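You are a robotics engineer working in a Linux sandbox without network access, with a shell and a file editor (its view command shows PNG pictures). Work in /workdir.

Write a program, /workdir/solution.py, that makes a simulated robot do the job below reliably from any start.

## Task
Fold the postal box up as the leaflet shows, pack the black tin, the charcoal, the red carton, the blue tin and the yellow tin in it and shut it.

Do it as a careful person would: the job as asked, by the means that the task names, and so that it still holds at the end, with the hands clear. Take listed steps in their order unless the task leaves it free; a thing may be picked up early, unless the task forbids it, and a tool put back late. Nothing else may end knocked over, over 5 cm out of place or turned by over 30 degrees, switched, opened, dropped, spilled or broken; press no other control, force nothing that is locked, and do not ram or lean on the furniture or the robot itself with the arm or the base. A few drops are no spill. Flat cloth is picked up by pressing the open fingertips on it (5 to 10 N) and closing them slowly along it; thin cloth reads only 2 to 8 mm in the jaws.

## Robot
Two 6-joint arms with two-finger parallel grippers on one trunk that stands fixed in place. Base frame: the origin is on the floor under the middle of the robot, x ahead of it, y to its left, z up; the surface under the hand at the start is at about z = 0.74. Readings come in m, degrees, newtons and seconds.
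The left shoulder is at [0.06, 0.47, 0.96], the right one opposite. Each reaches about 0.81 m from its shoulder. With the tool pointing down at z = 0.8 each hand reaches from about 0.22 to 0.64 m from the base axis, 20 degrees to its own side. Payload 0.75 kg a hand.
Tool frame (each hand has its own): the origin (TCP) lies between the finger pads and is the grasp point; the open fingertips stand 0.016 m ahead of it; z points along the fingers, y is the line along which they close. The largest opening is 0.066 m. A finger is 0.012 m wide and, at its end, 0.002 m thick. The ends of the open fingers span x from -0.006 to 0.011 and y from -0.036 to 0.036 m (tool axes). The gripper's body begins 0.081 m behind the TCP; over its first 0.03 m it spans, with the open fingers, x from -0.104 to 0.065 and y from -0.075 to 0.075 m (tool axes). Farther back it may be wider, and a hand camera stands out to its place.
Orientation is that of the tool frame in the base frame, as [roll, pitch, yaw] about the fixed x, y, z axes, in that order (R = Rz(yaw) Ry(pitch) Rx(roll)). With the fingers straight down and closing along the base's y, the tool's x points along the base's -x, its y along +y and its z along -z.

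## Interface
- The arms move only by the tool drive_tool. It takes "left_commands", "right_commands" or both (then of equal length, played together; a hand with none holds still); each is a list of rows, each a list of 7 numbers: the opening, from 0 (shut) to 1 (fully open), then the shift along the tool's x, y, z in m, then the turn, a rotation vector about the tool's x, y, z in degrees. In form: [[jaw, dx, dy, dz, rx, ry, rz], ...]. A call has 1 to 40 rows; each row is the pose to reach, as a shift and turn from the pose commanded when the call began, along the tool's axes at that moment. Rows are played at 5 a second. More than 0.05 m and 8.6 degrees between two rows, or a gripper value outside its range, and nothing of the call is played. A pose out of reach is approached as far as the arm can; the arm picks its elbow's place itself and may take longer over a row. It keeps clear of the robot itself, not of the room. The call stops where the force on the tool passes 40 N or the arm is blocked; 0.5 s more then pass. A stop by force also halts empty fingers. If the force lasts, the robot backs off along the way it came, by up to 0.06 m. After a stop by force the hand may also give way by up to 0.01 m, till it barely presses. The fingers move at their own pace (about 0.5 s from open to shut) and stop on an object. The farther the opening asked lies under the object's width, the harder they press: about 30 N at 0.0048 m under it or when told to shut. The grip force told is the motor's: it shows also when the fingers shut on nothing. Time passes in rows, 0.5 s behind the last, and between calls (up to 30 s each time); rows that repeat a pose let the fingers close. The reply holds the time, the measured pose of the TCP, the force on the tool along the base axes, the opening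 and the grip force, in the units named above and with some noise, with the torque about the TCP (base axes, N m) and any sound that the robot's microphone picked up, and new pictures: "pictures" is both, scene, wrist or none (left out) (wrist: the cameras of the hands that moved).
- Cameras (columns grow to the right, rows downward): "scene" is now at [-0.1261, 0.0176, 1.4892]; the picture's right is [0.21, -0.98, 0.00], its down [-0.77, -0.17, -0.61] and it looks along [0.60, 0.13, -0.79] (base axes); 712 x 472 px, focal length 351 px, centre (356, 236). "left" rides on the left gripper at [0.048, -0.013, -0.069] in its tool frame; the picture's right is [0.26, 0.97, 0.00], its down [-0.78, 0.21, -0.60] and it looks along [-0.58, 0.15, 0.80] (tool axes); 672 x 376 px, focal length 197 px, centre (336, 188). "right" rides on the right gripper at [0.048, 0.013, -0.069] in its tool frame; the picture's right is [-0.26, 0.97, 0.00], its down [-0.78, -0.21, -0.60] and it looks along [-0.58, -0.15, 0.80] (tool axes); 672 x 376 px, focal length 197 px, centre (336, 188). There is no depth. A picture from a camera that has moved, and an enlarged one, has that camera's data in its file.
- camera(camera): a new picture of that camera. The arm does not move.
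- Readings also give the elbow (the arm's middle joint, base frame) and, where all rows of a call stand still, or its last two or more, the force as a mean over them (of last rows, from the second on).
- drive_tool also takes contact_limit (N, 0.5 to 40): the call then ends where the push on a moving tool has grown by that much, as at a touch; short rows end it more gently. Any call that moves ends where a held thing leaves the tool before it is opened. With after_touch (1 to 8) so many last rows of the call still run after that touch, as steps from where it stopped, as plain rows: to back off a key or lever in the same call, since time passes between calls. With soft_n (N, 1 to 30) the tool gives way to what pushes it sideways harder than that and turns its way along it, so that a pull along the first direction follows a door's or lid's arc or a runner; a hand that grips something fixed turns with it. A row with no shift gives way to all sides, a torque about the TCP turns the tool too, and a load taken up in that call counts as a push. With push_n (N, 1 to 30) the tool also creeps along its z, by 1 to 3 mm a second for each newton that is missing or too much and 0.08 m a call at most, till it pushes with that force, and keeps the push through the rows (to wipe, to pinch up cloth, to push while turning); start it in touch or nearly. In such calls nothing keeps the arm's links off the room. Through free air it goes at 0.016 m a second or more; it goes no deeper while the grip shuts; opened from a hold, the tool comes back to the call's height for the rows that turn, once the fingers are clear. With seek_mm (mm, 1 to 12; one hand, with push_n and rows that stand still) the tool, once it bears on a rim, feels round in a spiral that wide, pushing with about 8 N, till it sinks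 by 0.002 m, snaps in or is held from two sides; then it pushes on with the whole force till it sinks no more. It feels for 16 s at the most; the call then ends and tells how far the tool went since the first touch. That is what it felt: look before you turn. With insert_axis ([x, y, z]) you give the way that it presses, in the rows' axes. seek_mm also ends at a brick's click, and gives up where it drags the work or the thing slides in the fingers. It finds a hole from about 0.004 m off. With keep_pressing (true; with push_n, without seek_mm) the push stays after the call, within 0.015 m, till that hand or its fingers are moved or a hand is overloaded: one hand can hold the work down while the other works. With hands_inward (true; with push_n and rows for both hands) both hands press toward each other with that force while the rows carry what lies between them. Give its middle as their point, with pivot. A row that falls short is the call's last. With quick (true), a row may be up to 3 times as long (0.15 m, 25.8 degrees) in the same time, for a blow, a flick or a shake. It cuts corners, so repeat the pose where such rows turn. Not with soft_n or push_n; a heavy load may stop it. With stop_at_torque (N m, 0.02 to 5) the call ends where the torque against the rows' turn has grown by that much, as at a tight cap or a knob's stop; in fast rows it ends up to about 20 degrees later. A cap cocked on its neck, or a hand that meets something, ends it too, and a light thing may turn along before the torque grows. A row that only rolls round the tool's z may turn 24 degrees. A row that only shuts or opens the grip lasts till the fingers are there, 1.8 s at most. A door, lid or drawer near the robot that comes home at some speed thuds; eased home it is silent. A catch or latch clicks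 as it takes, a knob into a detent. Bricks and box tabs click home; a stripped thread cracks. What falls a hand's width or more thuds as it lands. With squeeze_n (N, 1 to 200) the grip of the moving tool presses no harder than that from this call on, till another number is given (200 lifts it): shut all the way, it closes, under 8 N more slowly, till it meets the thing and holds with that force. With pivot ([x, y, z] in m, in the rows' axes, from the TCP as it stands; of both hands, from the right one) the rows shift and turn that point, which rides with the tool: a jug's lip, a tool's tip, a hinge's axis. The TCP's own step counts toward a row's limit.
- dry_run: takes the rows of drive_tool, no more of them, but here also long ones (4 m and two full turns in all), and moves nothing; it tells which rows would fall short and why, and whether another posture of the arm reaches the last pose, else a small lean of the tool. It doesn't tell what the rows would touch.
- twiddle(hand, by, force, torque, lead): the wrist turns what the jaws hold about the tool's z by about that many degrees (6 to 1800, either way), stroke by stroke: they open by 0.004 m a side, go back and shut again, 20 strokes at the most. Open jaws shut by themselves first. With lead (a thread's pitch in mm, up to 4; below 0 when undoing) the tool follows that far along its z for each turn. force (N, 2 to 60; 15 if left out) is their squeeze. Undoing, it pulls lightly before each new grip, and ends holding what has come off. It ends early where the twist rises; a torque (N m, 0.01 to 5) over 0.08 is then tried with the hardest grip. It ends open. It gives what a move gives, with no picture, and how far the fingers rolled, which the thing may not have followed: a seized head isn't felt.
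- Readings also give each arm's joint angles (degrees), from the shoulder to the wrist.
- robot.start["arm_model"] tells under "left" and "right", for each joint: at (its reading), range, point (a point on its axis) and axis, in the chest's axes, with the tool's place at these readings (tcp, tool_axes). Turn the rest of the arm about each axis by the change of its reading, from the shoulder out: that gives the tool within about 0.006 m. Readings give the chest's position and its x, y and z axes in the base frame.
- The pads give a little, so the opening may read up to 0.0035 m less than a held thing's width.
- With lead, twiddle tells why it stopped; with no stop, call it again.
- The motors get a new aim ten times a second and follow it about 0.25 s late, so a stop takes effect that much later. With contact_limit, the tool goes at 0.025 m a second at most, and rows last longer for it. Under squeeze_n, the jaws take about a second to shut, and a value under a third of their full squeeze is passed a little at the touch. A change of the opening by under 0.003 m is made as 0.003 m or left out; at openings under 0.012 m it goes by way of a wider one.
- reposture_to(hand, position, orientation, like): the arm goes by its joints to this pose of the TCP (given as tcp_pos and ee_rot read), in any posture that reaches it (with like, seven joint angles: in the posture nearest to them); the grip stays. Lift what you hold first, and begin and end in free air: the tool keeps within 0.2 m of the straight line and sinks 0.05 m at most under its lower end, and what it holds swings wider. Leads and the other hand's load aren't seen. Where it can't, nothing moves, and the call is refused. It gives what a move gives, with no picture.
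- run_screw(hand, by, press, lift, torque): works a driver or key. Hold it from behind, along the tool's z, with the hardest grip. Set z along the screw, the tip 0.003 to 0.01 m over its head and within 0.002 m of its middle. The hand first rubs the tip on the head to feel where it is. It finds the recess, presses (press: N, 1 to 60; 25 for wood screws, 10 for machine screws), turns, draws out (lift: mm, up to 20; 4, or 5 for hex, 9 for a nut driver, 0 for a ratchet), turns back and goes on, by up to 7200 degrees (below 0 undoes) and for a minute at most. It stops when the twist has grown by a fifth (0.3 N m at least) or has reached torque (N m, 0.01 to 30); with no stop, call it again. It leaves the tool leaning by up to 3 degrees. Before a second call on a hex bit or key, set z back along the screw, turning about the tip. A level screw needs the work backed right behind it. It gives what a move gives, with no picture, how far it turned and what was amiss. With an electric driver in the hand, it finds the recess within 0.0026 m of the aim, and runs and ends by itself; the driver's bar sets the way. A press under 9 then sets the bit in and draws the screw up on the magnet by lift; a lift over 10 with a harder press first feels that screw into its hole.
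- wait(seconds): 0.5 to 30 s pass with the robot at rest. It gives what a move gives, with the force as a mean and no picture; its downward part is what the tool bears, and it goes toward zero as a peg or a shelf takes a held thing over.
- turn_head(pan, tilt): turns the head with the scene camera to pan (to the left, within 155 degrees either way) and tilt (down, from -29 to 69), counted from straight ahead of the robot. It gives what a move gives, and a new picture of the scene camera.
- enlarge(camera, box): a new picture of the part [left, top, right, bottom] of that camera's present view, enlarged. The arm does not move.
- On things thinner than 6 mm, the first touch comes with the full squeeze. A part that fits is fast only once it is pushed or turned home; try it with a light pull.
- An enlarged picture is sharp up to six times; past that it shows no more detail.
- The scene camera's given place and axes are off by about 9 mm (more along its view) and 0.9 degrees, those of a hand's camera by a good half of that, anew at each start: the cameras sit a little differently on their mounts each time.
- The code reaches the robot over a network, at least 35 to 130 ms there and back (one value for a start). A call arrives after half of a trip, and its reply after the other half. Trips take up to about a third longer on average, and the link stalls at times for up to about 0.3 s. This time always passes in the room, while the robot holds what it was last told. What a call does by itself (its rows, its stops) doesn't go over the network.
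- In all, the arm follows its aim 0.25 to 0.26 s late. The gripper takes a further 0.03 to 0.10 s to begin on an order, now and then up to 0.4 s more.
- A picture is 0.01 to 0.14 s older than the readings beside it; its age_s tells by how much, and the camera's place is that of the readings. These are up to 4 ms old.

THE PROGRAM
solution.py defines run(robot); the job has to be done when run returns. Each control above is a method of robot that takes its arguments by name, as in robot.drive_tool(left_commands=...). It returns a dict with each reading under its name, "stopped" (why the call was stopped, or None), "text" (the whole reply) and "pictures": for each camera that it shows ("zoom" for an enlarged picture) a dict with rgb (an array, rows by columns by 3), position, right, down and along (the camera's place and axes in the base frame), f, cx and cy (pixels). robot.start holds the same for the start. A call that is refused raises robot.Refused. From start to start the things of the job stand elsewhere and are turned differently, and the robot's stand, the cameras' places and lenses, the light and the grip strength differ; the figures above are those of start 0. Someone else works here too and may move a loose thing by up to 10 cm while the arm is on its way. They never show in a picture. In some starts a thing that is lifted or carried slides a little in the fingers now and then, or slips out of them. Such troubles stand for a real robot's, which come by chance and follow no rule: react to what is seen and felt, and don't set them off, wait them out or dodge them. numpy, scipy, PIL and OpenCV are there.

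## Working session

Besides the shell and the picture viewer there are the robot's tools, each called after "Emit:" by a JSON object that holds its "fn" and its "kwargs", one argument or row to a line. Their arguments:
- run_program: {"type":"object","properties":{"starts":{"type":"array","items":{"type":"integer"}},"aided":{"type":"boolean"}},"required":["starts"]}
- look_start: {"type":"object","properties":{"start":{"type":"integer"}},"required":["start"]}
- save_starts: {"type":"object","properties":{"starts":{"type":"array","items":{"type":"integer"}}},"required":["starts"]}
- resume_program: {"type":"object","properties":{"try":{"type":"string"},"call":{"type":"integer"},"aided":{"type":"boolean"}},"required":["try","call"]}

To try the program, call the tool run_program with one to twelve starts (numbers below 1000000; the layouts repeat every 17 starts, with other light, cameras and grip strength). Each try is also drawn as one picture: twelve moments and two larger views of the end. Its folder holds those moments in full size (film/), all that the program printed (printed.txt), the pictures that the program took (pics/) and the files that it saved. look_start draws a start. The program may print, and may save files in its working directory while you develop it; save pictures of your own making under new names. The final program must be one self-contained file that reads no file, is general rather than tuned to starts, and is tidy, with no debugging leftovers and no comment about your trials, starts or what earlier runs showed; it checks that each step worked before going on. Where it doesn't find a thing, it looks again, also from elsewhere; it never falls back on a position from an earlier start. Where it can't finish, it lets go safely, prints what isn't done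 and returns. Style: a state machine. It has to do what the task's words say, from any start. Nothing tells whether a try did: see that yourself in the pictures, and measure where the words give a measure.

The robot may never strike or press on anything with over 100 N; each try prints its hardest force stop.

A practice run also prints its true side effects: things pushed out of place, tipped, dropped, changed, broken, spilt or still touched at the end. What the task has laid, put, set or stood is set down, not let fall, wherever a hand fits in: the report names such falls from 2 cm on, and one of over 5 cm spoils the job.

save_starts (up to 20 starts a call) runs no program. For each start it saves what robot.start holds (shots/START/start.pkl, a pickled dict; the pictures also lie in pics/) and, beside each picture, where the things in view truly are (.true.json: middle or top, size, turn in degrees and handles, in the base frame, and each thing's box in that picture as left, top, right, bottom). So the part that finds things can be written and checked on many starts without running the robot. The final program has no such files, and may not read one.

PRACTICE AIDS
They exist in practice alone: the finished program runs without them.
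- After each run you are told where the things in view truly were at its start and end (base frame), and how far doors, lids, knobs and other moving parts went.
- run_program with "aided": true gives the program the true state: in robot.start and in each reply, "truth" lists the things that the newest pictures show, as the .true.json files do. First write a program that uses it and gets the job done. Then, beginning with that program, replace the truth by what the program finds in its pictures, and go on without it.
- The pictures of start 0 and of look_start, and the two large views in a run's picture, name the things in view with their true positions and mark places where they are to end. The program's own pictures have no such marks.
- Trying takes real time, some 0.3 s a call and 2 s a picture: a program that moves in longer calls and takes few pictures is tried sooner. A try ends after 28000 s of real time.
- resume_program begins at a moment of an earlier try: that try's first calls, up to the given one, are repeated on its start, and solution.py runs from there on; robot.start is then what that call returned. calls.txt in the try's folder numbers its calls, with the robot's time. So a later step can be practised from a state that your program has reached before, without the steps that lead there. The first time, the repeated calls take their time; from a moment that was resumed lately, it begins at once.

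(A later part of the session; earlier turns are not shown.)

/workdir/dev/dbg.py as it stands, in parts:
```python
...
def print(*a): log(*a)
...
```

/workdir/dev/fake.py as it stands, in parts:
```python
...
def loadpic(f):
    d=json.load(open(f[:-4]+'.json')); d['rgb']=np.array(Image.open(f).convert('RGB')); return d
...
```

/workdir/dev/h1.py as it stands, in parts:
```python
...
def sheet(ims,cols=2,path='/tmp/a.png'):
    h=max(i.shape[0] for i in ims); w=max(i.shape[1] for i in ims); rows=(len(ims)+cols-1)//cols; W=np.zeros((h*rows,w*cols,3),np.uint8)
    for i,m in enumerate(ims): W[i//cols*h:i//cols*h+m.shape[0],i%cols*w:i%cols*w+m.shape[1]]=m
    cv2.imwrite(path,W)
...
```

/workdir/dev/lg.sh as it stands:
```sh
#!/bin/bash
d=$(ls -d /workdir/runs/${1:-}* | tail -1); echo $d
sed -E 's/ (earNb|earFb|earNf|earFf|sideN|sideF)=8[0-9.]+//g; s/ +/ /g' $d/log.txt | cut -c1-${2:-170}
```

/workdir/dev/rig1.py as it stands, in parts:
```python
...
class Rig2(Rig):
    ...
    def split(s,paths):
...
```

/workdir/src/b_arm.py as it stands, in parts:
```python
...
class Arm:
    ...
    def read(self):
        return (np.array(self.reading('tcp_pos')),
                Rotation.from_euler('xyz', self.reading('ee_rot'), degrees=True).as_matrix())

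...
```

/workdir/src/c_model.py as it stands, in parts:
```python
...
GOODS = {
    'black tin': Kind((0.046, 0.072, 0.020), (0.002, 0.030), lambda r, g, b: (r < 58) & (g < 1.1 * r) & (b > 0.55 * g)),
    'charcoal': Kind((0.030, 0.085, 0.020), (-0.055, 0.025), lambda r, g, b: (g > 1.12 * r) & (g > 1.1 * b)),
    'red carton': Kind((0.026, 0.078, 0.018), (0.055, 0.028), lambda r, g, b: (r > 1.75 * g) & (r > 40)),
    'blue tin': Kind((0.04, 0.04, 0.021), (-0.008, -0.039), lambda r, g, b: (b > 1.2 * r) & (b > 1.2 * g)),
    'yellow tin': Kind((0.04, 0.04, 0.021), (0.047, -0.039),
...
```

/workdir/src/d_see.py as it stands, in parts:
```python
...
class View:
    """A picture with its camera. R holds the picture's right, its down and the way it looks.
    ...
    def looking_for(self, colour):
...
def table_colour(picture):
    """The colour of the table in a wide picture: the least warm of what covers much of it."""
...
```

Emit:
{"fn": "run_program", "kwargs": {
  "starts": [140,142,143,146,148,149,150,151,152,162],
  "aided": true
}}

```text
start 140: the program ran to its end; ended at 1073 s after 582 calls; force stops 0; side effects: none; picture: runs/102_start140/film.png
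truly, at the start (base frame, m): postal box middle [0.424, -0.18, 0.741], turned -170.0 degrees; black tin middle [0.571, 0.11, 0.758], turned -80.0 degrees; postal box inside top [0.424, -0.181, 0.743], turned -170.0 degrees; charcoal middle [0.496, 0.107, 0.758], turned -88.0 degrees; red carton middle [0.431, 0.104, 0.757], turned -94.0 degrees; blue tin middle [0.365, 0.137, 0.758], turned -87.0 degrees; yellow tin middle [0.338, 0.065, 0.758], turned -87.0 degrees; postal box right front ear middle [0.286, -0.095, 0.741], turned to -0.0 degrees (shut 90.0, open 0.0); postal box front wall middle [0.405, -0.075, 0.741], turned to -0.0 degrees (shut 90.0, open 0.0); postal box right side middle [0.305, -0.201, 0.741], turned to 0.0 degrees (shut 90.0, open 0.0); postal box wall top middle [0.4, -0.049, 0.741], turned to -0.0 degrees (shut 90.0, open 0.0); order board middle [0.451, 0.105, 0.744], turned -87.0 degrees; postal box inner wall middle [0.395, -0.022, 0.741], turned to -0.0 degrees (shut 90.0, open 0.0); picture ledge middle [0.505, 0.272, 0.748], turned 0.0 degrees; top rail middle [0.35, 0.35, 0.746], turned -90.0 degrees; postal box right back ear middle [0.324, -0.304, 0.741], turned to 0.0 degrees (shut 90.0, open 0.0)
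truly, at the end (base frame, m): postal box middle [0.367, -0.062, 0.741], turned -175.0 degrees; black tin middle [0.368, -0.091, 0.753], turned -86.0 degrees; postal box inside top [0.367, -0.064, 0.743], turned -175.0 degrees; charcoal middle [0.425, -0.081, 0.753], turned -84.0 degrees; red carton middle [0.316, -0.095, 0.752], turned -86.0 degrees; blue tin middle [0.374, -0.023, 0.753], turned -81.0 degrees; yellow tin middle [0.317, -0.024, 0.753], turned -82.0 degrees; ledge peg middle [0.333, 0.49, 0.747], turned -90.0 degrees; wing nut middle [0.335, 0.542, 0.749], turned -90.0 degrees; top rail middle [0.35, 0.35, 0.746], turned -90.0 degrees; folded yellow painting shirt middle [0.46, -0.626, 0.771], turned -88.0 degrees; wing nut middle [0.335, 0.608, 0.749], turned -90.0 degrees; folded yellow painting shirt middle [0.47, -0.621, 0.75], turned -91.0 degrees; easel foot middle [0.5, 0.42, 0.766], turned -90.0 degrees; ledge peg middle [0.333, 0.66, 0.747], turned -90.0 degrees; weighted easel sole middle [0.485, 0.575, 0.754], turned -90.0 degrees
truly, parts that move: postal box right front ear turns from 90 (shut) to 0 (open) degrees: -0 at the start, -35 to 146.7 on the way, 89.6 at the end; postal box front wall turns from 90 (shut) to 0 (open) degrees: -0 at the start, -2.2 to 90.7 on the way, 89.4 at the end; postal box right side turns from 90 (shut) to 0 (open) degrees: 0 at the start, -0.4 to 150.1 on the way, 89.8 at the end; postal box wall top turns from 90 (shut) to 0 (open) degrees: -0 at the start, -0.3 to 97 on the way, 93.6 at the end; postal box inner wall turns from 90 (shut) to 0 (open) degrees: -0 at the start, -0 to 104 on the way, 85.6 at the end; postal box right back ear turns from 90 (shut) to 0 (open) degrees: 0 at the start, -36.3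 to 154.2 on the way, 89.5 at the end; postal box right lid wing turns from 90 (shut) to 0 (open) degrees: 0 at the start, 0 to 149.9 on the way, 87.9 at the end; postal box lid flap turns from 90 (shut) to 0 (open) degrees: 0 at the start, -17.4 to 117 on the way, 86.1 at the end
calls 582 t=1072 last: shut the lid; again: {}

start 142: the program ran to its end; ended at 1081 s after 588 calls; force stops 0; side effects: none; picture: runs/102_start142/film.png
truly, at the start (base frame, m): postal box middle [0.453, -0.114, 0.741], turned -178.0 degrees; black tin middle [0.543, 0.149, 0.758], turned -82.0 degrees; postal box inside top [0.453, -0.115, 0.743], turned -178.0 degrees; charcoal middle [0.468, 0.147, 0.758], turned -89.0 degrees; red carton middle [0.403, 0.146, 0.757], turned -96.0 degrees; blue tin middle [0.338, 0.181, 0.758], turned -89.0 degrees; yellow tin middle [0.309, 0.11, 0.758], turned -89.0 degrees; postal box right front ear middle [0.328, -0.011, 0.741], turned to -0.0 degrees (shut 90.0, open 0.0); postal box right side middle [0.332, -0.119, 0.741], turned to 0.0 degrees (shut 90.0, open 0.0); postal box right back ear middle [0.337, -0.224, 0.741], turned to 0.0 degrees (shut 90.0, open 0.0); postal box front wall middle [0.448, -0.008, 0.741], turned to -0.0 degrees (shut 90.0, open 0.0); postal box wall top middle [0.447, 0.019, 0.741], turned to -0.0 degrees (shut 90.0, open 0.0); postal box inner wall middle [0.446, 0.046, 0.741], turned to 0.0 degrees (shut 90.0, open 0.0); order board middle [0.423, 0.146, 0.744], turned -89.0 degrees; postal box back wall middle [0.457, -0.219, 0.741], turned to -0.0 degrees (shut 90.0, open 0.0); top rail middle [0.35, 0.35, 0.746], turned -90.0 degrees
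truly, at the end (base frame, m): postal box middle [0.35, -0.042, 0.741], turned -174.0 degrees; black tin middle [0.353, -0.069, 0.753], turned -83.0 degrees; postal box inside top [0.35, -0.044, 0.743], turned -174.0 degrees; charcoal middle [0.411, -0.061, 0.753], turned -83.0 degrees; red carton middle [0.3, -0.076, 0.752], turned -84.0 degrees; blue tin middle [0.356, 0.001, 0.753], turned -83.0 degrees; yellow tin middle [0.301, -0.005, 0.753], turned -83.0 degrees; ledge peg middle [0.333, 0.49, 0.747], turned -90.0 degrees; wing nut middle [0.335, 0.542, 0.749], turned -90.0 degrees; top rail middle [0.35, 0.35, 0.746], turned -90.0 degrees; wing nut middle [0.335, 0.608, 0.749], turned -90.0 degrees; folded yellow painting shirt middle [0.46, -0.625, 0.771], turned -89.0 degrees; folded yellow painting shirt middle [0.47, -0.62, 0.75], turned -91.0 degrees; ledge peg middle [0.333, 0.66, 0.747], turned -90.0 degrees; easel foot middle [0.5, 0.42, 0.766], turned -90.0 degrees; weighted easel sole middle [0.485, 0.575, 0.754], turned -90.0 degrees
truly, parts that move: postal box right front ear turns from 90 (shut) to 0 (open) degrees: -0 at the start, -31.7 to 146 on the way, 89.6 at the end; postal box right side turns from 90 (shut) to 0 (open) degrees: 0 at the start, -1 to 149.3 on the way, 90.2 at the end; postal box right back ear turns from 90 (shut) to 0 (open) degrees: 0 at the start, -33.2 to 153 on the way, 89.5 at the end; postal box front wall turns from 90 (shut) to 0 (open) degrees: -0 at the start, -1.8 to 90.5 on the way, 89.4 at the end; postal box wall top turns from 90 (shut) to 0 (open) degrees: -0 at the start, -0.3 to 97.2 on the way, 93.8 at the end; postal box inner wall turns from 90 (shut) to 0 (open) degrees: 0 at the start, 0 to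 109.6 on the way, 85.4 at the end; postal box back wall turns from 90 (shut) to 0 (open) degrees: -0 at the start, -1.1 to 90.5 on the way, 87.4 at the end; postal box lid flap turns from 90 (shut) to 0 (open) degrees: 0 at the start, -18.2 to 116.9 on the way, 85.6 at the end
calls 588 t=1081 last: shut the lid; again: {}

start 143: the program ran to its end; ended at 1066 s after 599 calls; force stops 0; side effects: none; picture: runs/102_start143/film.png
truly, at the start (base frame, m): postal box middle [0.452, -0.181, 0.741], turned 162.0 degrees; black tin middle [0.55, 0.144, 0.758], turned -78.0 degrees; postal box inside top [0.451, -0.183, 0.743], turned 162.0 degrees; charcoal middle [0.475, 0.137, 0.758], turned -86.0 degrees; red carton middle [0.411, 0.132, 0.757], turned -92.0 degrees; blue tin middle [0.343, 0.162, 0.758], turned -85.0 degrees; yellow tin middle [0.319, 0.09, 0.758], turned -85.0 degrees; postal box right side middle [0.337, -0.144, 0.741], turned to 0.0 degrees (shut 90.0, open 0.0); postal box right back ear middle [0.304, -0.244, 0.741], turned to 0.0 degrees (shut 90.0, open 0.0); postal box back wall middle [0.419, -0.282, 0.741], turned to -0.0 degrees (shut 90.0, open 0.0); postal box right front ear middle [0.37, -0.041, 0.741], turned to -0.0 degrees (shut 90.0, open 0.0); postal box front wall middle [0.484, -0.08, 0.741], turned to -0.0 degrees (shut 90.0, open 0.0); order board middle [0.43, 0.133, 0.744], turned -85.0 degrees; postal box wall top middle [0.493, -0.054, 0.741], turned to -0.0 degrees (shut 90.0, open 0.0); postal box inner wall middle [0.501, -0.029, 0.741], turned to 0.0 degrees (shut 90.0, open 0.0); postal box left side middle [0.566, -0.218, 0.741], turned to 0.0 degrees (shut 90.0, open 0.0)
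truly, at the end (base frame, m): postal box middle [0.357, -0.047, 0.741], turned -174.0 degrees; black tin middle [0.36, -0.074, 0.753], turned -84.0 degrees; postal box inside top [0.357, -0.048, 0.743], turned -174.0 degrees; charcoal middle [0.418, -0.067, 0.753], turned -85.0 degrees; red carton middle [0.307, -0.079, 0.752], turned -84.0 degrees; blue tin middle [0.364, -0.004, 0.753], turned -78.0 degrees; yellow tin middle [0.308, -0.011, 0.753], turned -78.0 degrees; ledge peg middle [0.334, 0.49, 0.747], turned -90.0 degrees; wing nut middle [0.335, 0.542, 0.749], turned -90.0 degrees; top rail middle [0.35, 0.35, 0.746], turned -90.0 degrees; folded yellow painting shirt middle [0.46, -0.625, 0.771], turned -89.0 degrees; wing nut middle [0.335, 0.608, 0.749], turned -90.0 degrees; folded yellow painting shirt middle [0.47, -0.621, 0.75], turned -91.0 degrees; easel foot middle [0.5, 0.42, 0.766], turned -90.0 degrees; ledge peg middle [0.334, 0.66, 0.747], turned -90.0 degrees; easel upright middle [0.506, 0.363, 0.749], turned -90.0 degrees
truly, parts that move: postal box right side turns from 90 (shut) to 0 (open) degrees: 0 at the start, -0.9 to 153.3 on the way, 90.6 at the end; postal box right back ear turns from 90 (shut) to 0 (open) degrees: 0 at the start, -47 to 152.1 on the way, 89.5 at the end; postal box back wall turns from 90 (shut) to 0 (open) degrees: -0 at the start, -1.3 to 90.5 on the way, 87.4 at the end; postal box right front ear turns from 90 (shut) to 0 (open) degrees: -0 at the start, -46.3 to 145.6 on the way, 89.6 at the end; postal box front wall turns from 90 (shut) to 0 (open) degrees: -0 at the start, -2.2 to 90.5 on the way, 89.4 at the end; postal box wall top turns from 90 (shut) to 0 (open) degrees: -0 at the start, -0.3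 to 97.1 on the way, 93.7 at the end; postal box inner wall turns from 90 (shut) to 0 (open) degrees: 0 at the start, 0 to 110 on the way, 85.4 at the end; postal box left side turns from 90 (shut) to 0 (open) degrees: 0 at the start, -0.1 to 151 on the way, 90.4 at the end
calls 599 t=1066 last: shut the lid; again: {'pack the red carton': 2}
   pack pack the red carton: the fingers missed the red carton

start 146: the program ran to its end; ended at 1043 s after 578 calls; force stops 0; side effects: none; picture: runs/102_start146/film.png
truly, at the start (base frame, m): postal box middle [0.38, -0.167, 0.741], turned -176.0 degrees; black tin middle [0.521, 0.119, 0.758], turned -92.0 degrees; postal box inside top [0.38, -0.169, 0.743], turned -176.0 degrees; charcoal middle [0.447, 0.13, 0.758], turned -99.0 degrees; red carton middle [0.383, 0.14, 0.757], turned -106.0 degrees; blue tin middle [0.324, 0.186, 0.758], turned -99.0 degrees; yellow tin middle [0.284, 0.121, 0.758], turned -99.0 degrees; order board middle [0.403, 0.137, 0.744], turned -99.0 degrees; postal box back wall middle [0.387, -0.273, 0.741], turned to -0.0 degrees (shut 90.0, open 0.0); postal box front wall middle [0.373, -0.062, 0.741], turned to -0.0 degrees (shut 90.0, open 0.0); picture ledge middle [0.455, 0.272, 0.748], turned 0.0 degrees; postal box left side middle [0.5, -0.16, 0.741], turned to 0.0 degrees (shut 90.0, open 0.0); postal box right side middle [0.259, -0.175, 0.741], turned to 0.0 degrees (shut 90.0, open 0.0); postal box wall top middle [0.371, -0.035, 0.741], turned to -0.0 degrees (shut 90.0, open 0.0); postal box inner wall middle [0.369, -0.008, 0.741], turned to -0.0 degrees (shut 90.0, open 0.0); postal box left back ear middle [0.507, -0.265, 0.741], turned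 to 0.0 degrees (shut 90.0, open 0.0)
truly, at the end (base frame, m): postal box middle [0.356, -0.041, 0.741], turned -175.0 degrees; black tin middle [0.358, -0.073, 0.753], turned -85.0 degrees; postal box inside top [0.356, -0.042, 0.743], turned -175.0 degrees; charcoal middle [0.417, -0.059, 0.753], turned -85.0 degrees; red carton middle [0.306, -0.075, 0.752], turned -85.0 degrees; blue tin middle [0.362, 0.003, 0.753], turned -94.0 degrees; yellow tin middle [0.307, -0.004, 0.753], turned -94.0 degrees; ledge peg middle [0.284, 0.49, 0.747], turned -90.0 degrees; wing nut middle [0.285, 0.542, 0.749], turned -90.0 degrees; folded yellow painting shirt middle [0.41, -0.625, 0.771], turned -89.0 degrees; top rail middle [0.3, 0.35, 0.746], turned -90.0 degrees; folded yellow painting shirt middle [0.42, -0.621, 0.75], turned -91.0 degrees; wing nut middle [0.285, 0.608, 0.749], turned -90.0 degrees; easel foot middle [0.45, 0.42, 0.766], turned -90.0 degrees; weighted easel sole middle [0.435, 0.575, 0.754], turned -90.0 degrees; easel upright middle [0.456, 0.363, 0.749], turned -90.0 degrees
truly, parts that move: postal box back wall turns from 90 (shut) to 0 (open) degrees: -0 at the start, -1 to 90.5 on the way, 87.4 at the end; postal box front wall turns from 90 (shut) to 0 (open) degrees: -0 at the start, -1.2 to 90.6 on the way, 89.4 at the end; postal box left side turns from 90 (shut) to 0 (open) degrees: 0 at the start, -0.9 to 150.5 on the way, 90.3 at the end; postal box right side turns from 90 (shut) to 0 (open) degrees: 0 at the start, -1 to 150.1 on the way, 89.9 at the end; postal box wall top turns from 90 (shut) to 0 (open) degrees: -0 at the start, -0.3 to 97.1 on the way, 93.7 at the end; postal box inner wall turns from 90 (shut) to 0 (open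) degrees: -0 at the start, -0 to 111.2 on the way, 85.4 at the end; postal box left back ear turns from 90 (shut) to 0 (open) degrees: 0 at the start, -37.6 to 153.7 on the way, 89.6 at the end; postal box lid flap turns from 90 (shut) to 0 (open) degrees: 0 at the start, -18.8 to 117.2 on the way, 86.6 at the end
calls 578 t=1043 last: shut the lid; again: {}

start 148: the program ran to its end; ended at 1027 s after 578 calls; force stops 0; side effects: none; picture: runs/102_start148/film.png
truly, at the start (base frame, m): postal box middle [0.404, -0.151, 0.741], turned 178.0 degrees; black tin middle [0.574, 0.159, 0.758], turned -76.0 degrees; postal box inside top [0.404, -0.153, 0.743], turned 178.0 degrees; charcoal middle [0.5, 0.149, 0.758], turned -83.0 degrees; red carton middle [0.435, 0.141, 0.757], turned -90.0 degrees; blue tin middle [0.366, 0.168, 0.758], turned -83.0 degrees; yellow tin middle [0.345, 0.095, 0.758], turned -83.0 degrees; postal box right side middle [0.283, -0.148, 0.741], turned to 0.0 degrees (shut 90.0, open 0.0); postal box right front ear middle [0.287, -0.04, 0.741], turned to -0.0 degrees (shut 90.0, open 0.0); postal box front wall middle [0.407, -0.045, 0.741], turned to -0.0 degrees (shut 90.0, open 0.0); postal box wall top middle [0.408, -0.018, 0.741], turned to -0.0 degrees (shut 90.0, open 0.0); postal box inner wall middle [0.409, 0.009, 0.741], turned to 0.0 degrees (shut 90.0, open 0.0); postal box right back ear middle [0.28, -0.253, 0.741], turned to 0.0 degrees (shut 90.0, open 0.0); postal box back wall middle [0.401, -0.257, 0.741], turned to -0.0 degrees (shut 90.0, open 0.0); postal box left side middle [0.524, -0.155, 0.741], turned to 0.0 degrees (shut 90.0, open 0.0); postal box left front ear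 middle [0.527, -0.047, 0.741], turned to -0.0 degrees (shut 90.0, open 0.0)
truly, at the end (base frame, m): postal box middle [0.367, -0.039, 0.741], turned -175.0 degrees; black tin middle [0.368, -0.069, 0.753], turned -85.0 degrees; postal box inside top [0.367, -0.041, 0.743], turned -175.0 degrees; charcoal middle [0.425, -0.06, 0.753], turned -84.0 degrees; red carton middle [0.315, -0.074, 0.752], turned -84.0 degrees; blue tin middle [0.372, 0.0, 0.753], turned -77.0 degrees; yellow tin middle [0.316, -0.005, 0.753], turned -77.0 degrees; ledge peg middle [0.333, 0.49, 0.747], turned -90.0 degrees; wing nut middle [0.335, 0.542, 0.749], turned -90.0 degrees; top rail middle [0.35, 0.35, 0.746], turned -90.0 degrees; folded yellow painting shirt middle [0.46, -0.625, 0.771], turned -89.0 degrees; wing nut middle [0.335, 0.608, 0.749], turned -90.0 degrees; folded yellow painting shirt middle [0.47, -0.62, 0.75], turned -91.0 degrees; easel foot middle [0.5, 0.42, 0.766], turned -90.0 degrees; ledge peg middle [0.333, 0.66, 0.747], turned -90.0 degrees; weighted easel sole middle [0.485, 0.575, 0.754], turned -90.0 degrees
truly, parts that move: postal box right side turns from 90 (shut) to 0 (open) degrees: 0 at the start, -1.1 to 148.8 on the way, 89.6 at the end; postal box right front ear turns from 90 (shut) to 0 (open) degrees: -0 at the start, -29.5 to 145.8 on the way, 89.6 at the end; postal box front wall turns from 90 (shut) to 0 (open) degrees: -0 at the start, -1.9 to 90.5 on the way, 89.4 at the end; postal box wall top turns from 90 (shut) to 0 (open) degrees: -0 at the start, -0.3 to 97.2 on the way, 92.8 at the end; postal box inner wall turns from 90 (shut) to 0 (open) degrees: 0 at the start, 0 to 110.2 on the way, 86.3 at the end; postal box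 right back ear turns from 90 (shut) to 0 (open) degrees: 0 at the start, -31.3 to 152.6 on the way, 90.3 at the end; postal box back wall turns from 90 (shut) to 0 (open) degrees: -0 at the start, -0.8 to 90.5 on the way, 87.5 at the end; postal box left side turns from 90 (shut) to 0 (open) degrees: 0 at the start, -0.2 to 149.4 on the way, 89.6 at the end
calls 578 t=1026 last: shut the lid; again: {}

start 149: the program ran to its end; ended at 1018 s after 564 calls; force stops 0; side effects: none; picture: runs/102_start149/film.png
truly, at the start (base frame, m): postal box middle [0.405, -0.182, 0.741], turned -156.0 degrees; black tin middle [0.552, 0.141, 0.758], turned -82.0 degrees; postal box inside top [0.406, -0.184, 0.743], turned -156.0 degrees; charcoal middle [0.477, 0.14, 0.758], turned -90.0 degrees; red carton middle [0.412, 0.139, 0.757], turned -96.0 degrees; blue tin middle [0.346, 0.174, 0.758], turned -89.0 degrees; yellow tin middle [0.318, 0.103, 0.758], turned -89.0 degrees; postal box right front ear middle [0.251, -0.133, 0.741], turned to -0.0 degrees (shut 90.0, open 0.0); postal box front wall middle [0.362, -0.086, 0.741], turned to -0.0 degrees (shut 90.0, open 0.0); postal box wall top middle [0.351, -0.061, 0.741], turned to -0.0 degrees (shut 90.0, open 0.0); postal box inner wall middle [0.34, -0.036, 0.741], turned to 0.0 degrees (shut 90.0, open 0.0); postal box right side middle [0.294, -0.231, 0.741], turned to 0.0 degrees (shut 90.0, open 0.0); order board middle [0.432, 0.139, 0.744], turned -89.0 degrees; postal box left front ear middle [0.472, -0.035, 0.741], turned to -0.0 degrees (shut 90.0, open 0.0); postal box right back ear middle [0.337, -0.327, 0.741], turned to 0.0 degrees (shut 90.0, open 0.0); top rail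 middle [0.35, 0.35, 0.746], turned -90.0 degrees
truly, at the end (base frame, m): postal box middle [0.354, -0.038, 0.741], turned -174.0 degrees; black tin middle [0.356, -0.067, 0.753], turned -85.0 degrees; postal box inside top [0.354, -0.04, 0.743], turned -174.0 degrees; charcoal middle [0.414, -0.054, 0.753], turned -85.0 degrees; red carton middle [0.301, -0.072, 0.752], turned -84.0 degrees; blue tin middle [0.359, 0.005, 0.753], turned -84.0 degrees; yellow tin middle [0.303, -0.002, 0.753], turned -83.0 degrees; ledge peg middle [0.333, 0.49, 0.747], turned -90.0 degrees; wing nut middle [0.335, 0.542, 0.749], turned -90.0 degrees; top rail middle [0.35, 0.35, 0.746], turned -90.0 degrees; folded yellow painting shirt middle [0.46, -0.625, 0.771], turned -89.0 degrees; wing nut middle [0.335, 0.608, 0.749], turned -90.0 degrees; folded yellow painting shirt middle [0.47, -0.62, 0.75], turned -91.0 degrees; ledge peg middle [0.333, 0.66, 0.747], turned -90.0 degrees; easel foot middle [0.5, 0.42, 0.766], turned -90.0 degrees; weighted easel sole middle [0.485, 0.575, 0.754], turned -90.0 degrees
truly, parts that move: postal box right front ear turns from 90 (shut) to 0 (open) degrees: -0 at the start, -26.7 to 146.6 on the way, 89.6 at the end; postal box front wall turns from 90 (shut) to 0 (open) degrees: -0 at the start, -0.7 to 90.5 on the way, 89.4 at the end; postal box wall top turns from 90 (shut) to 0 (open) degrees: -0 at the start, -0.3 to 96.8 on the way, 93.7 at the end; postal box inner wall turns from 90 (shut) to 0 (open) degrees: 0 at the start, 0 to 109.1 on the way, 85.4 at the end; postal box right side turns from 90 (shut) to 0 (open) degrees: 0 at the start, -0.5 to 145.7 on the way, 89.8 at the end; postal box left front ear turns from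 90 (shut) to 0 (open) degrees: -0 at the start, -32 to 145 on the way, 89.6 at the end; postal box right back ear turns from 90 (shut) to 0 (open) degrees: 0 at the start, -27.4 to 154 on the way, 89.6 at the end; postal box right lid wing turns from 90 (shut) to 0 (open) degrees: 0 at the start, 0 to 150.3 on the way, 88.1 at the end
calls 564 t=1018 last: shut the lid; again: {}

start 150: the program ran to its end; ended at 1038 s after 579 calls; force stops 0; side effects: none; picture: runs/102_start150/film.png
truly, at the start (base frame, m): postal box middle [0.42, -0.142, 0.741], turned -168.0 degrees; black tin middle [0.544, 0.13, 0.758], turned -85.0 degrees; postal box inside top [0.421, -0.144, 0.743], turned -168.0 degrees; charcoal middle [0.469, 0.133, 0.758], turned -92.0 degrees; red carton middle [0.404, 0.135, 0.757], turned -99.0 degrees; blue tin middle [0.34, 0.173, 0.758], turned -92.0 degrees; yellow tin middle [0.308, 0.104, 0.758], turned -92.0 degrees; order board middle [0.424, 0.134, 0.744], turned -92.0 degrees; postal box inner wall middle [0.386, 0.014, 0.741], turned to 0.0 degrees (shut 90.0, open 0.0); postal box right side middle [0.302, -0.168, 0.741], turned to 0.0 degrees (shut 90.0, open 0.0); postal box wall top middle [0.392, -0.012, 0.741], turned to -0.0 degrees (shut 90.0, open 0.0); postal box right front ear middle [0.28, -0.063, 0.741], turned to -0.0 degrees (shut 90.0, open 0.0); postal box front wall middle [0.398, -0.039, 0.741], turned to -0.0 degrees (shut 90.0, open 0.0); top rail middle [0.35, 0.35, 0.746], turned -90.0 degrees; postal box right back ear middle [0.325, -0.271, 0.741], turned to 0.0 degrees (shut 90.0, open 0.0); picture ledge middle [0.505, 0.272, 0.748], turned 0.0 degrees
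truly, at the end (base frame, m): postal box middle [0.349, -0.038, 0.741], turned -174.0 degrees; black tin middle [0.352, -0.064, 0.753], turned -84.0 degrees; postal box inside top [0.349, -0.039, 0.743], turned -174.0 degrees; charcoal middle [0.408, -0.051, 0.753], turned -84.0 degrees; red carton middle [0.297, -0.069, 0.752], turned -84.0 degrees; blue tin middle [0.354, 0.009, 0.753], turned -87.0 degrees; yellow tin middle [0.299, 0.003, 0.753], turned -87.0 degrees; ledge peg middle [0.333, 0.49, 0.747], turned -90.0 degrees; wing nut middle [0.335, 0.542, 0.749], turned -90.0 degrees; top rail middle [0.35, 0.35, 0.746], turned -90.0 degrees; folded yellow painting shirt middle [0.46, -0.625, 0.771], turned -89.0 degrees; wing nut middle [0.335, 0.608, 0.749], turned -90.0 degrees; folded yellow painting shirt middle [0.47, -0.62, 0.75], turned -91.0 degrees; ledge peg middle [0.333, 0.66, 0.747], turned -90.0 degrees; easel foot middle [0.5, 0.42, 0.766], turned -90.0 degrees; weighted easel sole middle [0.485, 0.575, 0.754], turned -90.0 degrees
truly, parts that move: postal box inner wall turns from 90 (shut) to 0 (open) degrees: 0 at the start, 0 to 109.8 on the way, 85.3 at the end; postal box right side turns from 90 (shut) to 0 (open) degrees: 0 at the start, -1 to 148.8 on the way, 89.7 at the end; postal box wall top turns from 90 (shut) to 0 (open) degrees: -0 at the start, -0.3 to 97.6 on the way, 93.8 at the end; postal box right front ear turns from 90 (shut) to 0 (open) degrees: -0 at the start, -29.7 to 145.7 on the way, 89.6 at the end; postal box front wall turns from 90 (shut) to 0 (open) degrees: -0 at the start, -1 to 90.5 on the way, 89.4 at the end; postal box right back ear turns from 90 (shut) to 0 (open) degrees: 0 at the start, -31.4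 to 153.4 on the way, 89.5 at the end; postal box right lid wing turns from 90 (shut) to 0 (open) degrees: 0 at the start, 0 to 150.4 on the way, 87.9 at the end; postal box left back ear turns from 90 (shut) to 0 (open) degrees: 0 at the start, -38.3 to 154.3 on the way, 89.4 at the end
calls 579 t=1038 last: shut the lid; again: {}

start 151: the program ran to its end; ended at 1045 s after 609 calls; force stops 0; side effects: none; picture: runs/102_start151/film.png
truly, at the start (base frame, m): postal box middle [0.428, -0.114, 0.741], turned 179.0 degrees; black tin middle [0.551, 0.138, 0.758], turned -85.0 degrees; postal box inside top [0.428, -0.115, 0.743], turned 179.0 degrees; charcoal middle [0.476, 0.141, 0.758], turned -92.0 degrees; red carton middle [0.411, 0.143, 0.757], turned -99.0 degrees; blue tin middle [0.347, 0.181, 0.758], turned -92.0 degrees; yellow tin middle [0.315, 0.112, 0.758], turned -92.0 degrees; postal box right side middle [0.307, -0.111, 0.741], turned to 0.0 degrees (shut 90.0, open 0.0); postal box right front ear middle [0.309, -0.004, 0.741], turned to -0.0 degrees (shut 90.0, open 0.0); top rail middle [0.35, 0.35, 0.746], turned -90.0 degrees; picture ledge middle [0.505, 0.272, 0.748], turned 0.0 degrees; order board middle [0.431, 0.142, 0.744], turned -92.0 degrees; postal box front wall middle [0.43, -0.008, 0.741], turned to -0.0 degrees (shut 90.0, open 0.0); easel upright middle [0.505, 0.363, 0.749], turned -90.0 degrees; postal box right back ear middle [0.305, -0.216, 0.741], turned to 0.0 degrees (shut 90.0, open 0.0); postal box wall top middle [0.43, 0.019, 0.741], turned to -0.0 degrees (shut 90.0, open 0.0)
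truly, at the end (base frame, m): postal box middle [0.364, -0.041, 0.741], turned -174.0 degrees; black tin middle [0.366, -0.068, 0.753], turned -85.0 degrees; postal box inside top [0.364, -0.043, 0.743], turned -174.0 degrees; charcoal middle [0.424, -0.059, 0.753], turned -85.0 degrees; red carton middle [0.312, -0.072, 0.752], turned -85.0 degrees; blue tin middle [0.369, 0.002, 0.753], turned -86.0 degrees; yellow tin middle [0.315, 0.112, 0.758], turned -92.0 degrees; ledge peg middle [0.333, 0.49, 0.747], turned -90.0 degrees; wing nut middle [0.335, 0.542, 0.749], turned -90.0 degrees; top rail middle [0.35, 0.35, 0.746], turned -90.0 degrees; folded yellow painting shirt middle [0.46, -0.625, 0.771], turned -89.0 degrees; wing nut middle [0.335, 0.608, 0.749], turned -90.0 degrees; folded yellow painting shirt middle [0.47, -0.62, 0.75], turned -91.0 degrees; easel foot middle [0.5, 0.42, 0.766], turned -90.0 degrees; ledge peg middle [0.333, 0.66, 0.747], turned -90.0 degrees; weighted easel sole middle [0.485, 0.575, 0.754], turned -90.0 degrees
truly, parts that move: postal box right side turns from 90 (shut) to 0 (open) degrees: 0 at the start, -0.5 to 149.1 on the way, 89.7 at the end; postal box right front ear turns from 90 (shut) to 0 (open) degrees: -0 at the start, -30.8 to 147 on the way, 89.6 at the end; postal box front wall turns from 90 (shut) to 0 (open) degrees: -0 at the start, -1 to 90.5 on the way, 89.4 at the end; postal box right back ear turns from 90 (shut) to 0 (open) degrees: 0 at the start, -32.3 to 153.7 on the way, 90 at the end; postal box wall top turns from 90 (shut) to 0 (open) degrees: -0 at the start, -0.3 to 97 on the way, 93.5 at the end; postal box lid flap turns from 90 (shut) to 0 (open) degrees: 0 at the start, -17.8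 to 116.8 on the way, 68.3 at the end; postal box right lid wing turns from 90 (shut) to 0 (open) degrees: 0 at the start, 0 to 149.5 on the way, 88.4 at the end; postal box left back ear turns from 90 (shut) to 0 (open) degrees: 0 at the start, -29.8 to 153.6 on the way, 90.1 at the end
halted too many setbacks
calls 609 t=1045 last: None; again: {'pack the yellow tin': 9, 'recover': 8}
   choose_good : a good offers no grip
   choose_good : a good offers no grip
   choose_good : a good offers no grip
   choose_good : a good offers no grip
   choose_good : a good offers no grip
   choose_good : a good offers no grip
   choose_good : a good offers no grip
   choose_good : a good offers no grip

start 152: the program ran to its end; ended at 1077 s after 598 calls; force stops 0; side effects: none; picture: runs/102_start152/film.png
truly, at the start (base frame, m): postal box middle [0.405, -0.167, 0.741], turned -158.0 degrees; black tin middle [0.552, 0.134, 0.758], turned -89.0 degrees; postal box inside top [0.406, -0.169, 0.743], turned -158.0 degrees; charcoal middle [0.478, 0.142, 0.758], turned -96.0 degrees; red carton middle [0.413, 0.149, 0.757], turned -103.0 degrees; blue tin middle [0.352, 0.191, 0.758], turned -96.0 degrees; yellow tin middle [0.315, 0.124, 0.758], turned -96.0 degrees; order board middle [0.433, 0.147, 0.744], turned -96.0 degrees; top rail middle [0.35, 0.35, 0.746], turned -90.0 degrees; postal box right side middle [0.293, -0.212, 0.741], turned to 0.0 degrees (shut 90.0, open 0.0); picture ledge middle [0.505, 0.272, 0.748], turned 0.0 degrees; postal box right front ear middle [0.254, -0.112, 0.741], turned to -0.0 degrees (shut 90.0, open 0.0); postal box front wall middle [0.367, -0.069, 0.741], turned to -0.0 degrees (shut 90.0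, open 0.0); postal box wall top middle [0.357, -0.043, 0.741], turned to -0.0 degrees (shut 90.0, open 0.0); postal box inner wall middle [0.347, -0.018, 0.741], turned to 0.0 degrees (shut 90.0, open 0.0); easel upright middle [0.505, 0.363, 0.749], turned -90.0 degrees
truly, at the end (base frame, m): postal box middle [0.359, -0.046, 0.741], turned -174.0 degrees; black tin middle [0.359, -0.075, 0.753], turned -84.0 degrees; postal box inside top [0.359, -0.048, 0.743], turned -174.0 degrees; charcoal middle [0.415, -0.062, 0.753], turned -85.0 degrees; red carton middle [0.306, -0.079, 0.752], turned -85.0 degrees; blue tin middle [0.362, -0.002, 0.753], turned -92.0 degrees; yellow tin middle [0.308, -0.009, 0.753], turned -90.0 degrees; ledge peg middle [0.333, 0.49, 0.747], turned -90.0 degrees; wing nut middle [0.335, 0.542, 0.749], turned -90.0 degrees; top rail middle [0.35, 0.35, 0.746], turned -90.0 degrees; folded yellow painting shirt middle [0.46, -0.625, 0.771], turned -89.0 degrees; wing nut middle [0.335, 0.608, 0.749], turned -90.0 degrees; folded yellow painting shirt middle [0.47, -0.62, 0.75], turned -91.0 degrees; easel foot middle [0.5, 0.42, 0.766], turned -90.0 degrees; ledge peg middle [0.333, 0.66, 0.747], turned -90.0 degrees; easel upright middle [0.505, 0.363, 0.749], turned -90.0 degrees
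truly, parts that move: postal box right side turns from 90 (shut) to 0 (open) degrees: 0 at the start, -1.1 to 145.1 on the way, 89.5 at the end; postal box right front ear turns from 90 (shut) to 0 (open) degrees: -0 at the start, -25.1 to 146.7 on the way, 89.6 at the end; postal box front wall turns from 90 (shut) to 0 (open) degrees: -0 at the start, -2.7 to 90.6 on the way, 89.4 at the end; postal box wall top turns from 90 (shut) to 0 (open) degrees: -0 at the start, -0.3 to 97.1 on the way, 91.5 at the end; postal box inner wall turns from 90 (shut) to 0 (open) degrees: 0 at the start, 0 to 110.5 on the way, 87.6 at the end; postal box right lid wing turns from 90 (shut) to 0 (open) degrees: 0 at the start, -0.1 to 149.8 on the way, 87.9 at the end; postal box lid flap turns from 90 (shut) to 0 (open) degrees: 0 at the start, -18.3 to 117 on the way, 86.5 at the end; postal box right back ear turns from 90 (shut) to 0 (open) degrees: 0 at the start, -25.9 to 152.6 on the way, 90.3 at the end
calls 598 t=1077 last: shut the lid; again: {'pack the charcoal': 3, ('gone', 'charcoal'): 2, 'recover': 3, 'pack the red carton': 2}
   reach pack the charcoal: the charcoal is not where it was
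   reach pack the charcoal: the charcoal is not where it was
   pack pack the red carton: the fingers missed the red carton

start 162: the program ran to its end; ended at 1075 s after 597 calls; force stops 0; side effects: none; picture: runs/102_start162/film.png
truly, at the start (base frame, m): postal box middle [0.359, -0.234, 0.741], turned 161.0 degrees; black tin middle [0.529, 0.054, 0.758], turned -78.0 degrees; postal box inside top [0.358, -0.236, 0.743], turned 161.0 degrees; charcoal middle [0.454, 0.047, 0.758], turned -86.0 degrees; red carton middle [0.389, 0.041, 0.757], turned -92.0 degrees; blue tin middle [0.321, 0.072, 0.758], turned -85.0 degrees; yellow tin middle [0.298, -0.001, 0.758], turned -85.0 degrees; order board middle [0.409, 0.043, 0.744], turned -85.0 degrees; picture ledge middle [0.455, 0.172, 0.748], turned 0.0 degrees; top rail middle [0.3, 0.25, 0.746], turned -90.0 degrees; easel upright middle [0.455, 0.263, 0.749], turned -90.0 degrees; postal box inner wall middle [0.411, -0.083, 0.741], turned to -0.0 degrees (shut 90.0, open 0.0); postal box right front ear middle [0.28, -0.093, 0.741], turned to -0.0 degrees (shut 90.0, open 0.0); postal box wall top middle [0.402, -0.109, 0.741], turned to -0.0 degrees (shut 90.0, open 0.0); postal box back wall middle [0.324, -0.334, 0.741], turned to -0.0 degrees (shut 90.0, open 0.0); easel foot middle [0.45, 0.32, 0.766], turned -90.0 degrees
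truly, at the end (base frame, m): postal box middle [0.366, -0.117, 0.741], turned -174.0 degrees; black tin middle [0.368, -0.146, 0.753], turned -84.0 degrees; postal box inside top [0.366, -0.118, 0.743], turned -174.0 degrees; charcoal middle [0.43, -0.136, 0.753], turned -84.0 degrees; red carton middle [0.315, -0.146, 0.752], turned -85.0 degrees; blue tin middle [0.371, -0.074, 0.753], turned -79.0 degrees; yellow tin middle [0.316, -0.082, 0.753], turned -78.0 degrees; wing nut middle [0.285, 0.442, 0.749], turned -90.0 degrees; wing nut middle [0.285, 0.508, 0.749], turned -90.0 degrees; ledge peg middle [0.283, 0.39, 0.747], turned -90.0 degrees; ledge peg middle [0.283, 0.56, 0.747], turned -90.0 degrees; weighted easel sole middle [0.435, 0.475, 0.754], turned -90.0 degrees; folded yellow painting shirt middle [0.41, -0.725, 0.771], turned -89.0 degrees; picture clamp middle [0.288, 0.633, 0.749], turned -90.0 degrees; folded yellow painting shirt middle [0.42, -0.72, 0.75], turned -91.0 degrees; easel foot middle [0.45, 0.32, 0.766], turned -90.0 degrees
truly, parts that move: postal box inner wall turns from 90 (shut) to 0 (open) degrees: -0 at the start, -0 to 110.3 on the way, 85.7 at the end; postal box right front ear turns from 90 (shut) to 0 (open) degrees: -0 at the start, -34 to 146.8 on the way, 89.6 at the end; postal box wall top turns from 90 (shut) to 0 (open) degrees: -0 at the start, -0.3 to 97.9 on the way, 93.4 at the end; postal box back wall turns from 90 (shut) to 0 (open) degrees: -0 at the start, -1.3 to 90.5 on the way, 87.4 at the end; postal box lid flap turns from 90 (shut) to 0 (open) degrees: 0 at the start, -19.3 to 118.8 on the way, 86.1 at the end; postal box lid turns from 90 (shut) to 0 (open) degrees: -0 at the start, -0.7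 to 94.1 on the way, 93.5 at the end; postal box left lid wing turns from 90 (shut) to 0 (open) degrees: 0 at the start, 0 to 149.5 on the way, 88.4 at the end; postal box right lid wing turns from 90 (shut) to 0 (open) degrees: 0 at the start, -0.3 to 150 on the way, 88.1 at the end
calls 597 t=1075 last: shut the lid; again: {}
```

```bash
cd /workdir; bash dev/lg.sh 102_start151 150 | grep -v -E "^ +(lower|at|set|held)" | grep -n -E "tin|carton|charcoal|SETBACK" | sed -n '1,10p;28,60p'
```

```text
3: fits black tin [0. 0.41 0.86]
4: black tin [0.543 0.133 0.748] yaw -175 err [ -8.4 -4.9 -10. ] 0 tilt 0
5: fits charcoal [0. 0.49 0.87 0.55]
6: charcoal [0.467 0.138 0.748] yaw 179 err [ -9.1 -3. -10. ] 1 tilt 0
7: red carton [0.403 0.141 0.748] yaw 172 err [-8. -2. -9.] 1 tilt 0
8: fits blue tin [0. 0.38 0.81]
9: blue tin [0.339 0.178 0.748] yaw -180 err [ -7.9 -2.9 -10. ] 2 tilt 0
10: fits yellow tin [0. 0.29 0.3 0.06 0.11 0.03 0.1 ]
11: fits yellow tin [0. 0.32 0.31 0.08 0.15 0.08 0.15]
12: fits yellow tin [0. 0.26 0.12 0.22 0.11 0.2 0.2 ]
150: yellow tin [ 0.526 -0.558 0.748] yaw -180 err [ 210.9 -670.1 -10. ] 2 tilt 0
151:[466] == move_box pack the black tin
153: fits yellow tin [0.33 0.31 0.34 0.3 0.44 0.33 0. ]
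154: fits yellow tin [0.31 0.31 0.31 0.29 0. 0.3 0.06]
155: fits yellow tin [0.33 0.31 0.34 0.3 0. 0.3 0.15]
156: fits yellow tin [0. 0.02 0. 0.02 0. 0.01 0. ]
157: yellow tin [ 0.53 -0.652 0.748] yaw -180 err [ 215.5 -763.6 -10. ] 2 tilt 0
158:[485] == reach pack the black tin
159:[488] == pack pack the black tin
166: fits yellow tin [0.3 0.3 0.27 0.3 0.33 0.34 0.65]
167: yellow tin [ 0.527 -0.703 0.748] yaw 180 err [ 212.5 -814.6 -10. ] 2 tilt 0
168: black tin in box [ 1. 28. 3.] yaw -0 err [ -7.8 -7.1 -10. ] 0 tilt 0
169:[508] == reach pack the charcoal
170:[511] == pack pack the charcoal
177: fits yellow tin [0.67 0.29 0.35 0.33 0.67 0.32 0.53]
178: black tin in box [ 1. 28. 3.] yaw -0 err [ -7.4 -6.6 -10. ] 0 tilt 0
179: charcoal in box [-56. 23. 3.] yaw -1 err [ -9.9 -6.2 -10. ] -0 tilt 0
180:[531] == reach pack the red carton
181:[534] == pack pack the red carton
188: fits yellow tin [0.66 0.3 0.36 0.34 0.66 0.32 0.53]
189: black tin in box [ 1. 28. 3.] yaw -0 err [ -7.4 -6.6 -10. ] 0 tilt 0
190: charcoal in box [-55. 23. 3.] yaw -1 err [-10. -5.3 -10. ] -0 tilt 0
191: red carton in box [56. 26. 3.] yaw -0 err [-8.8 -5.7 -9. ] 0 tilt 0
192:[554] == reach pack the blue tin
193:[557] == pack pack the blue tin
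200: fits yellow tin [0.62 0.29 0.32 0.34 0.62 0.32 0.52]
201: black tin in box [ 1. 28. 3.] yaw -0 err [ -7.2 -6.7 -10. ] 0 tilt 0
202: charcoal in box [-55. 23. 3.] yaw -1 err [-10.1 -5.2 -10. ] -0 tilt 0
203: red carton in box [57. 26. 3.] yaw -0 err [-8.9 -5.5 -9. ] 0 tilt 0
204: blue tin in box [ -6. -41. 3.] yaw 0 err [-10. -6.8 -10. ] 2 tilt 0
205: SETBACK a good offers no grip ['state:2791', 'choose_good:2639']
209: fits yellow tin [0.59 0.29 0.32 0.34 0.59 0.33 0.48]
210: black tin in box [ 1. 28. 3.] yaw -0 err [ -7.3 -6.6 -10. ] 0 tilt 0
```

```bash
cd /workdir && for s in 143 152; do bash dev/lg.sh 102_start$s 160 | grep -B7 -A9 "SETBACK" | head -70; done
```

```text
 fits black tin [0.6 0.52 0.6 0.12 0.02 0.1 0.02]
 black tin in box [ 0. 28. 3.] yaw 0 err [ -3.1 0.9 -10. ] 0 tilt 0
[498] == reach pack the red carton
 at hand 0.89 [-0.9 1.2 0. ] 0
[501] == pack pack the red carton
 gripped l err [-1.2 0.7 0.7] [ 0.1 0.3 -0. ] F [7.8, -6.3, -4.7] w 0.0 25.8
 TRUE good-tip [72. 9. 4.] -91.0 tilt 0
 SETBACK the fingers missed the red carton ['state:2791', 'pack:2659', 'grip_good:2176']
setback: the fingers missed the red carton
[505] == recover 
[513] survey 0.57 t=925.5 true [0.358, -0.044] -175, est [ 0.355 -0.044] -174.1, earFb=/90
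 fits red carton [0. 0.49 0.82 0.57]
 red carton [0.464 0.141 0.748] yaw 180 err [-8.8 -0.3 -9. ] 1 tilt 0
 fits black tin [0.6 0.52 0.6 0.12 0.03 0.11 0.01]
 black tin in box [ 0. 28. 3.] yaw 0 err [ -3.1 0.9 -10. ] 0 tilt 0
 charcoal in box [-57. 24. 3.] yaw -0 err [ -3.9 2.7 -10. ] 1 tilt 0
[514] == reach pack the red carton
 set l err [ 0.6 -1.8 2.5] [-0.6 -0.3 -0.1] F [1.8, -3.8, 4.8] w 0.0449 33.4
 TRUE good-tip [ 2. -2. 5.] -84.0 tilt 1
[455] survey 0.58 t=857.1 true [0.358, -0.045] -174, est [ 0.355 -0.044] -173.9
 fits yellow tin [0.64 0.48 0.64 0.29 0.12 0.3 0.18]
 black tin in box [ 1. 32. 3.] yaw 0 err [ -0.9 0.1 -10. ] 1 tilt 0
[456] == reach pack the charcoal
 at hand 0.36 [-0.8 1.8 0. ] -2
 SETBACK the charcoal is not where it was ['state:2791', 'reach:2649']
setback: the charcoal is not where it was
[459] == recover 
[464] survey 0.58 t=869.4 true [0.358, -0.045] -174, est [ 0.355 -0.044] -173.9
 fits yellow tin [0.65 0.48 0.65 0.3 0.15 0.28 0.22]
 black tin in box [ 1. 32. 3.] yaw 0 err [ -0.9 0.2 -10. ] 1 tilt 0
[465] == reach pack the charcoal
 at hand 0.38 [-0.7 1.6 0. ] -2
 SETBACK the charcoal is not where it was ['state:2791', 'reach:2649']
setback: the charcoal is not where it was
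[468] == recover 
[473] survey 0.58 t=881.9 true [0.358, -0.045] -174, est [ 0.355 -0.044] -173.9
 fits yellow tin [0.65 0.48 0.65 0.3 0.16 0.26 0.19]
 black tin in box [ 1. 32. 3.] yaw 0 err [ -0.9 0.1 -10. ] 1 tilt 0
[474] == reach pack the charcoal
 at hand 0.4 [-0.7 1.7 0. ] -2
[477] == pack pack the charcoal
 gripped l err [ 0.5 -0.3 -0.5] [-0.1 -0.1 -0.1] F [-1.1, -0.4, -5.1] w 0.029 32.7
--
 black tin in box [ 1. 30. 3.] yaw 0 err [ -1.5 1.4 -10. ] 0 tilt 0
 charcoal in box [-54. 23. 3.] yaw -1 err [ -2.2 1.5 -10. ] 0 tilt 0
[497] == reach pack the red carton
 at hand 0.89 [0.2 1.4 0. ] 0
[500] == pack pack the red carton
 gripped l err [ 0.5 -0.5 -0.2] [-0. -0. -0.] F [9.0, -6.7, -5.1] w 0.0 25.7
 TRUE good-tip [ 62. -19. 5.] -97.0 tilt 0
 SETBACK the fingers missed the red carton ['state:2791', 'pack:2659', 'grip_good:2176']
setback: the fingers missed the red carton
[504] == recover 
[512] survey 0.62 t=936.0 true [0.359, -0.046] -174, est [ 0.355 -0.045] -174.0
 fits red carton [0. 0.49 0.82 0.57]
 red carton [0.467 0.128 0.748] yaw 174 err [-5. -0.2 -9. ] 1 tilt 0
 fits yellow tin [0.64 0.48 0.64 0.02 0. 0.01 0. ]
 black tin in box [ 1. 30. 3.] yaw 0 err [ -1.5 1.4 -10. ] 0 tilt 0
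 charcoal in box [-55. 23. 3.] yaw -1 err [ -2.1 1.5 -10. ] 0 tilt 0
[513] == reach pack the red carton
```

```bash
cd /workdir && bash dev/lg.sh 102_start151 150 | sed -n '10,32p'; ls runs/102_start151/pics | grep png | head -14 | tr '\n' ' '; cat > dev/y1.py <<'EOF'
exec(open('/workdir/dev/h1.py').read())
ims=[]
for r in ('102_start151','102_start152','102_start150'):
    P=f'/workdir/runs/{r}/pics/'; grey=table_colour(loadpic(P+'003_scene.png')); print(r,grey)
    v=View(loadpic(P+'007_zoom.png'),grey); m=v.looking_for(GOODS['yellow tin'].colour)
    im=v.rgb.clip(0,255).astype(np.uint8)[:,:,::-1].copy(); raw=GOODS['yellow tin'].colour(*cv2.split(v.smooth+6))
    im2=im.copy(); im2[m.mask>0]=(255,0,0); im2[raw]=(0,0,255); ims+=[im[60:400,60:650],im2[60:400,60:650]]
sheet(ims)
EOF
python3 dev/y1.py
```

```text
 blue tin [0.339 0.178 0.748] yaw -180 err [ -7.9 -2.9 -10. ] 2 tilt 0
 fits yellow tin [0. 0.29 0.3 0.06 0.11 0.03 0.1 ]
 fits yellow tin [0. 0.32 0.31 0.08 0.15 0.08 0.15]
 fits yellow tin [0. 0.26 0.12 0.22 0.11 0.2 0.2 ]
 yellow tin [0.308 0.112 0.748] yaw -180 err [ -7. 0. -10.] 2 tilt 0
agree [0.94 0.96 0.87 0.82 0.85 0.96 0.84 0.94 0.88 0.81 0.82 0.88 0.96 0.86]
 set by [ 0.4168 -0.1141 0.74 ] [ 0.4178 -0.1196 0.74 ] [-0.0064 -0.0091 0.0072] [-0.0757 -0.0489 0.4461]
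[55] survey 0.99 t=48.2 true [0.428, -0.114] 179, est [ 0.418 -0.12 ] 178.7
agree [0.89 0.91 0.69 0.87 0.87 0.94 0.86 0.86 0.73 0.85 0.85 0.88]
 fits black tin [0. 0.4 0.86]
 black tin [0.542 0.128 0.748] yaw -175 err [ -9.3 -9.6 -10. ] 0 tilt 0
 fits charcoal [0. 0.49 0.85 0.54]
 charcoal [0.466 0.131 0.748] yaw 179 err [-10.1 -9.5 -10. ] 1 tilt 0
 red carton [0.402 0.135 0.748] yaw 172 err [-8.7 -7.6 -9. ] 1 tilt 0
 fits blue tin [0. 0.38 0.81]
 blue tin [0.338 0.172 0.748] yaw -180 err [ -9. -9. -10.] 2 tilt 0
 fits yellow tin [0. 0.25 0.25 0.24 0.09 0.09 0.15]
 fits yellow tin [0. 0.32 0.3 0.27 0.16 0.23 0.11]
 fits yellow tin [0. 0.25 0.12 0.1 0.12 0.09 0.08]
 fits yellow tin [0. 0.13 0. 0.07 0.4 0.07 0.52]
 yellow tin [ 0.482 -0.567 0.748] yaw -180 err [ 167.2 -679.2 -10. ] 2 tilt 0
 cpu 6s in measure_arms
[102] == fold lift the back ear of the near side
000_left.png 000_right.png 000_scene.png 003_scene.png 004_zoom.png 005_zoom.png 006_scene.png 007_zoom.png 008_zoom.png 009_zoom.png 010_right.png 013_right.png 017_right.png 020_right.png 102_start151 [179.57  172.877 162.448]
102_start152 [192.352 191.933 195.775]
102_start150 [171.591 166.355 156.201]
```

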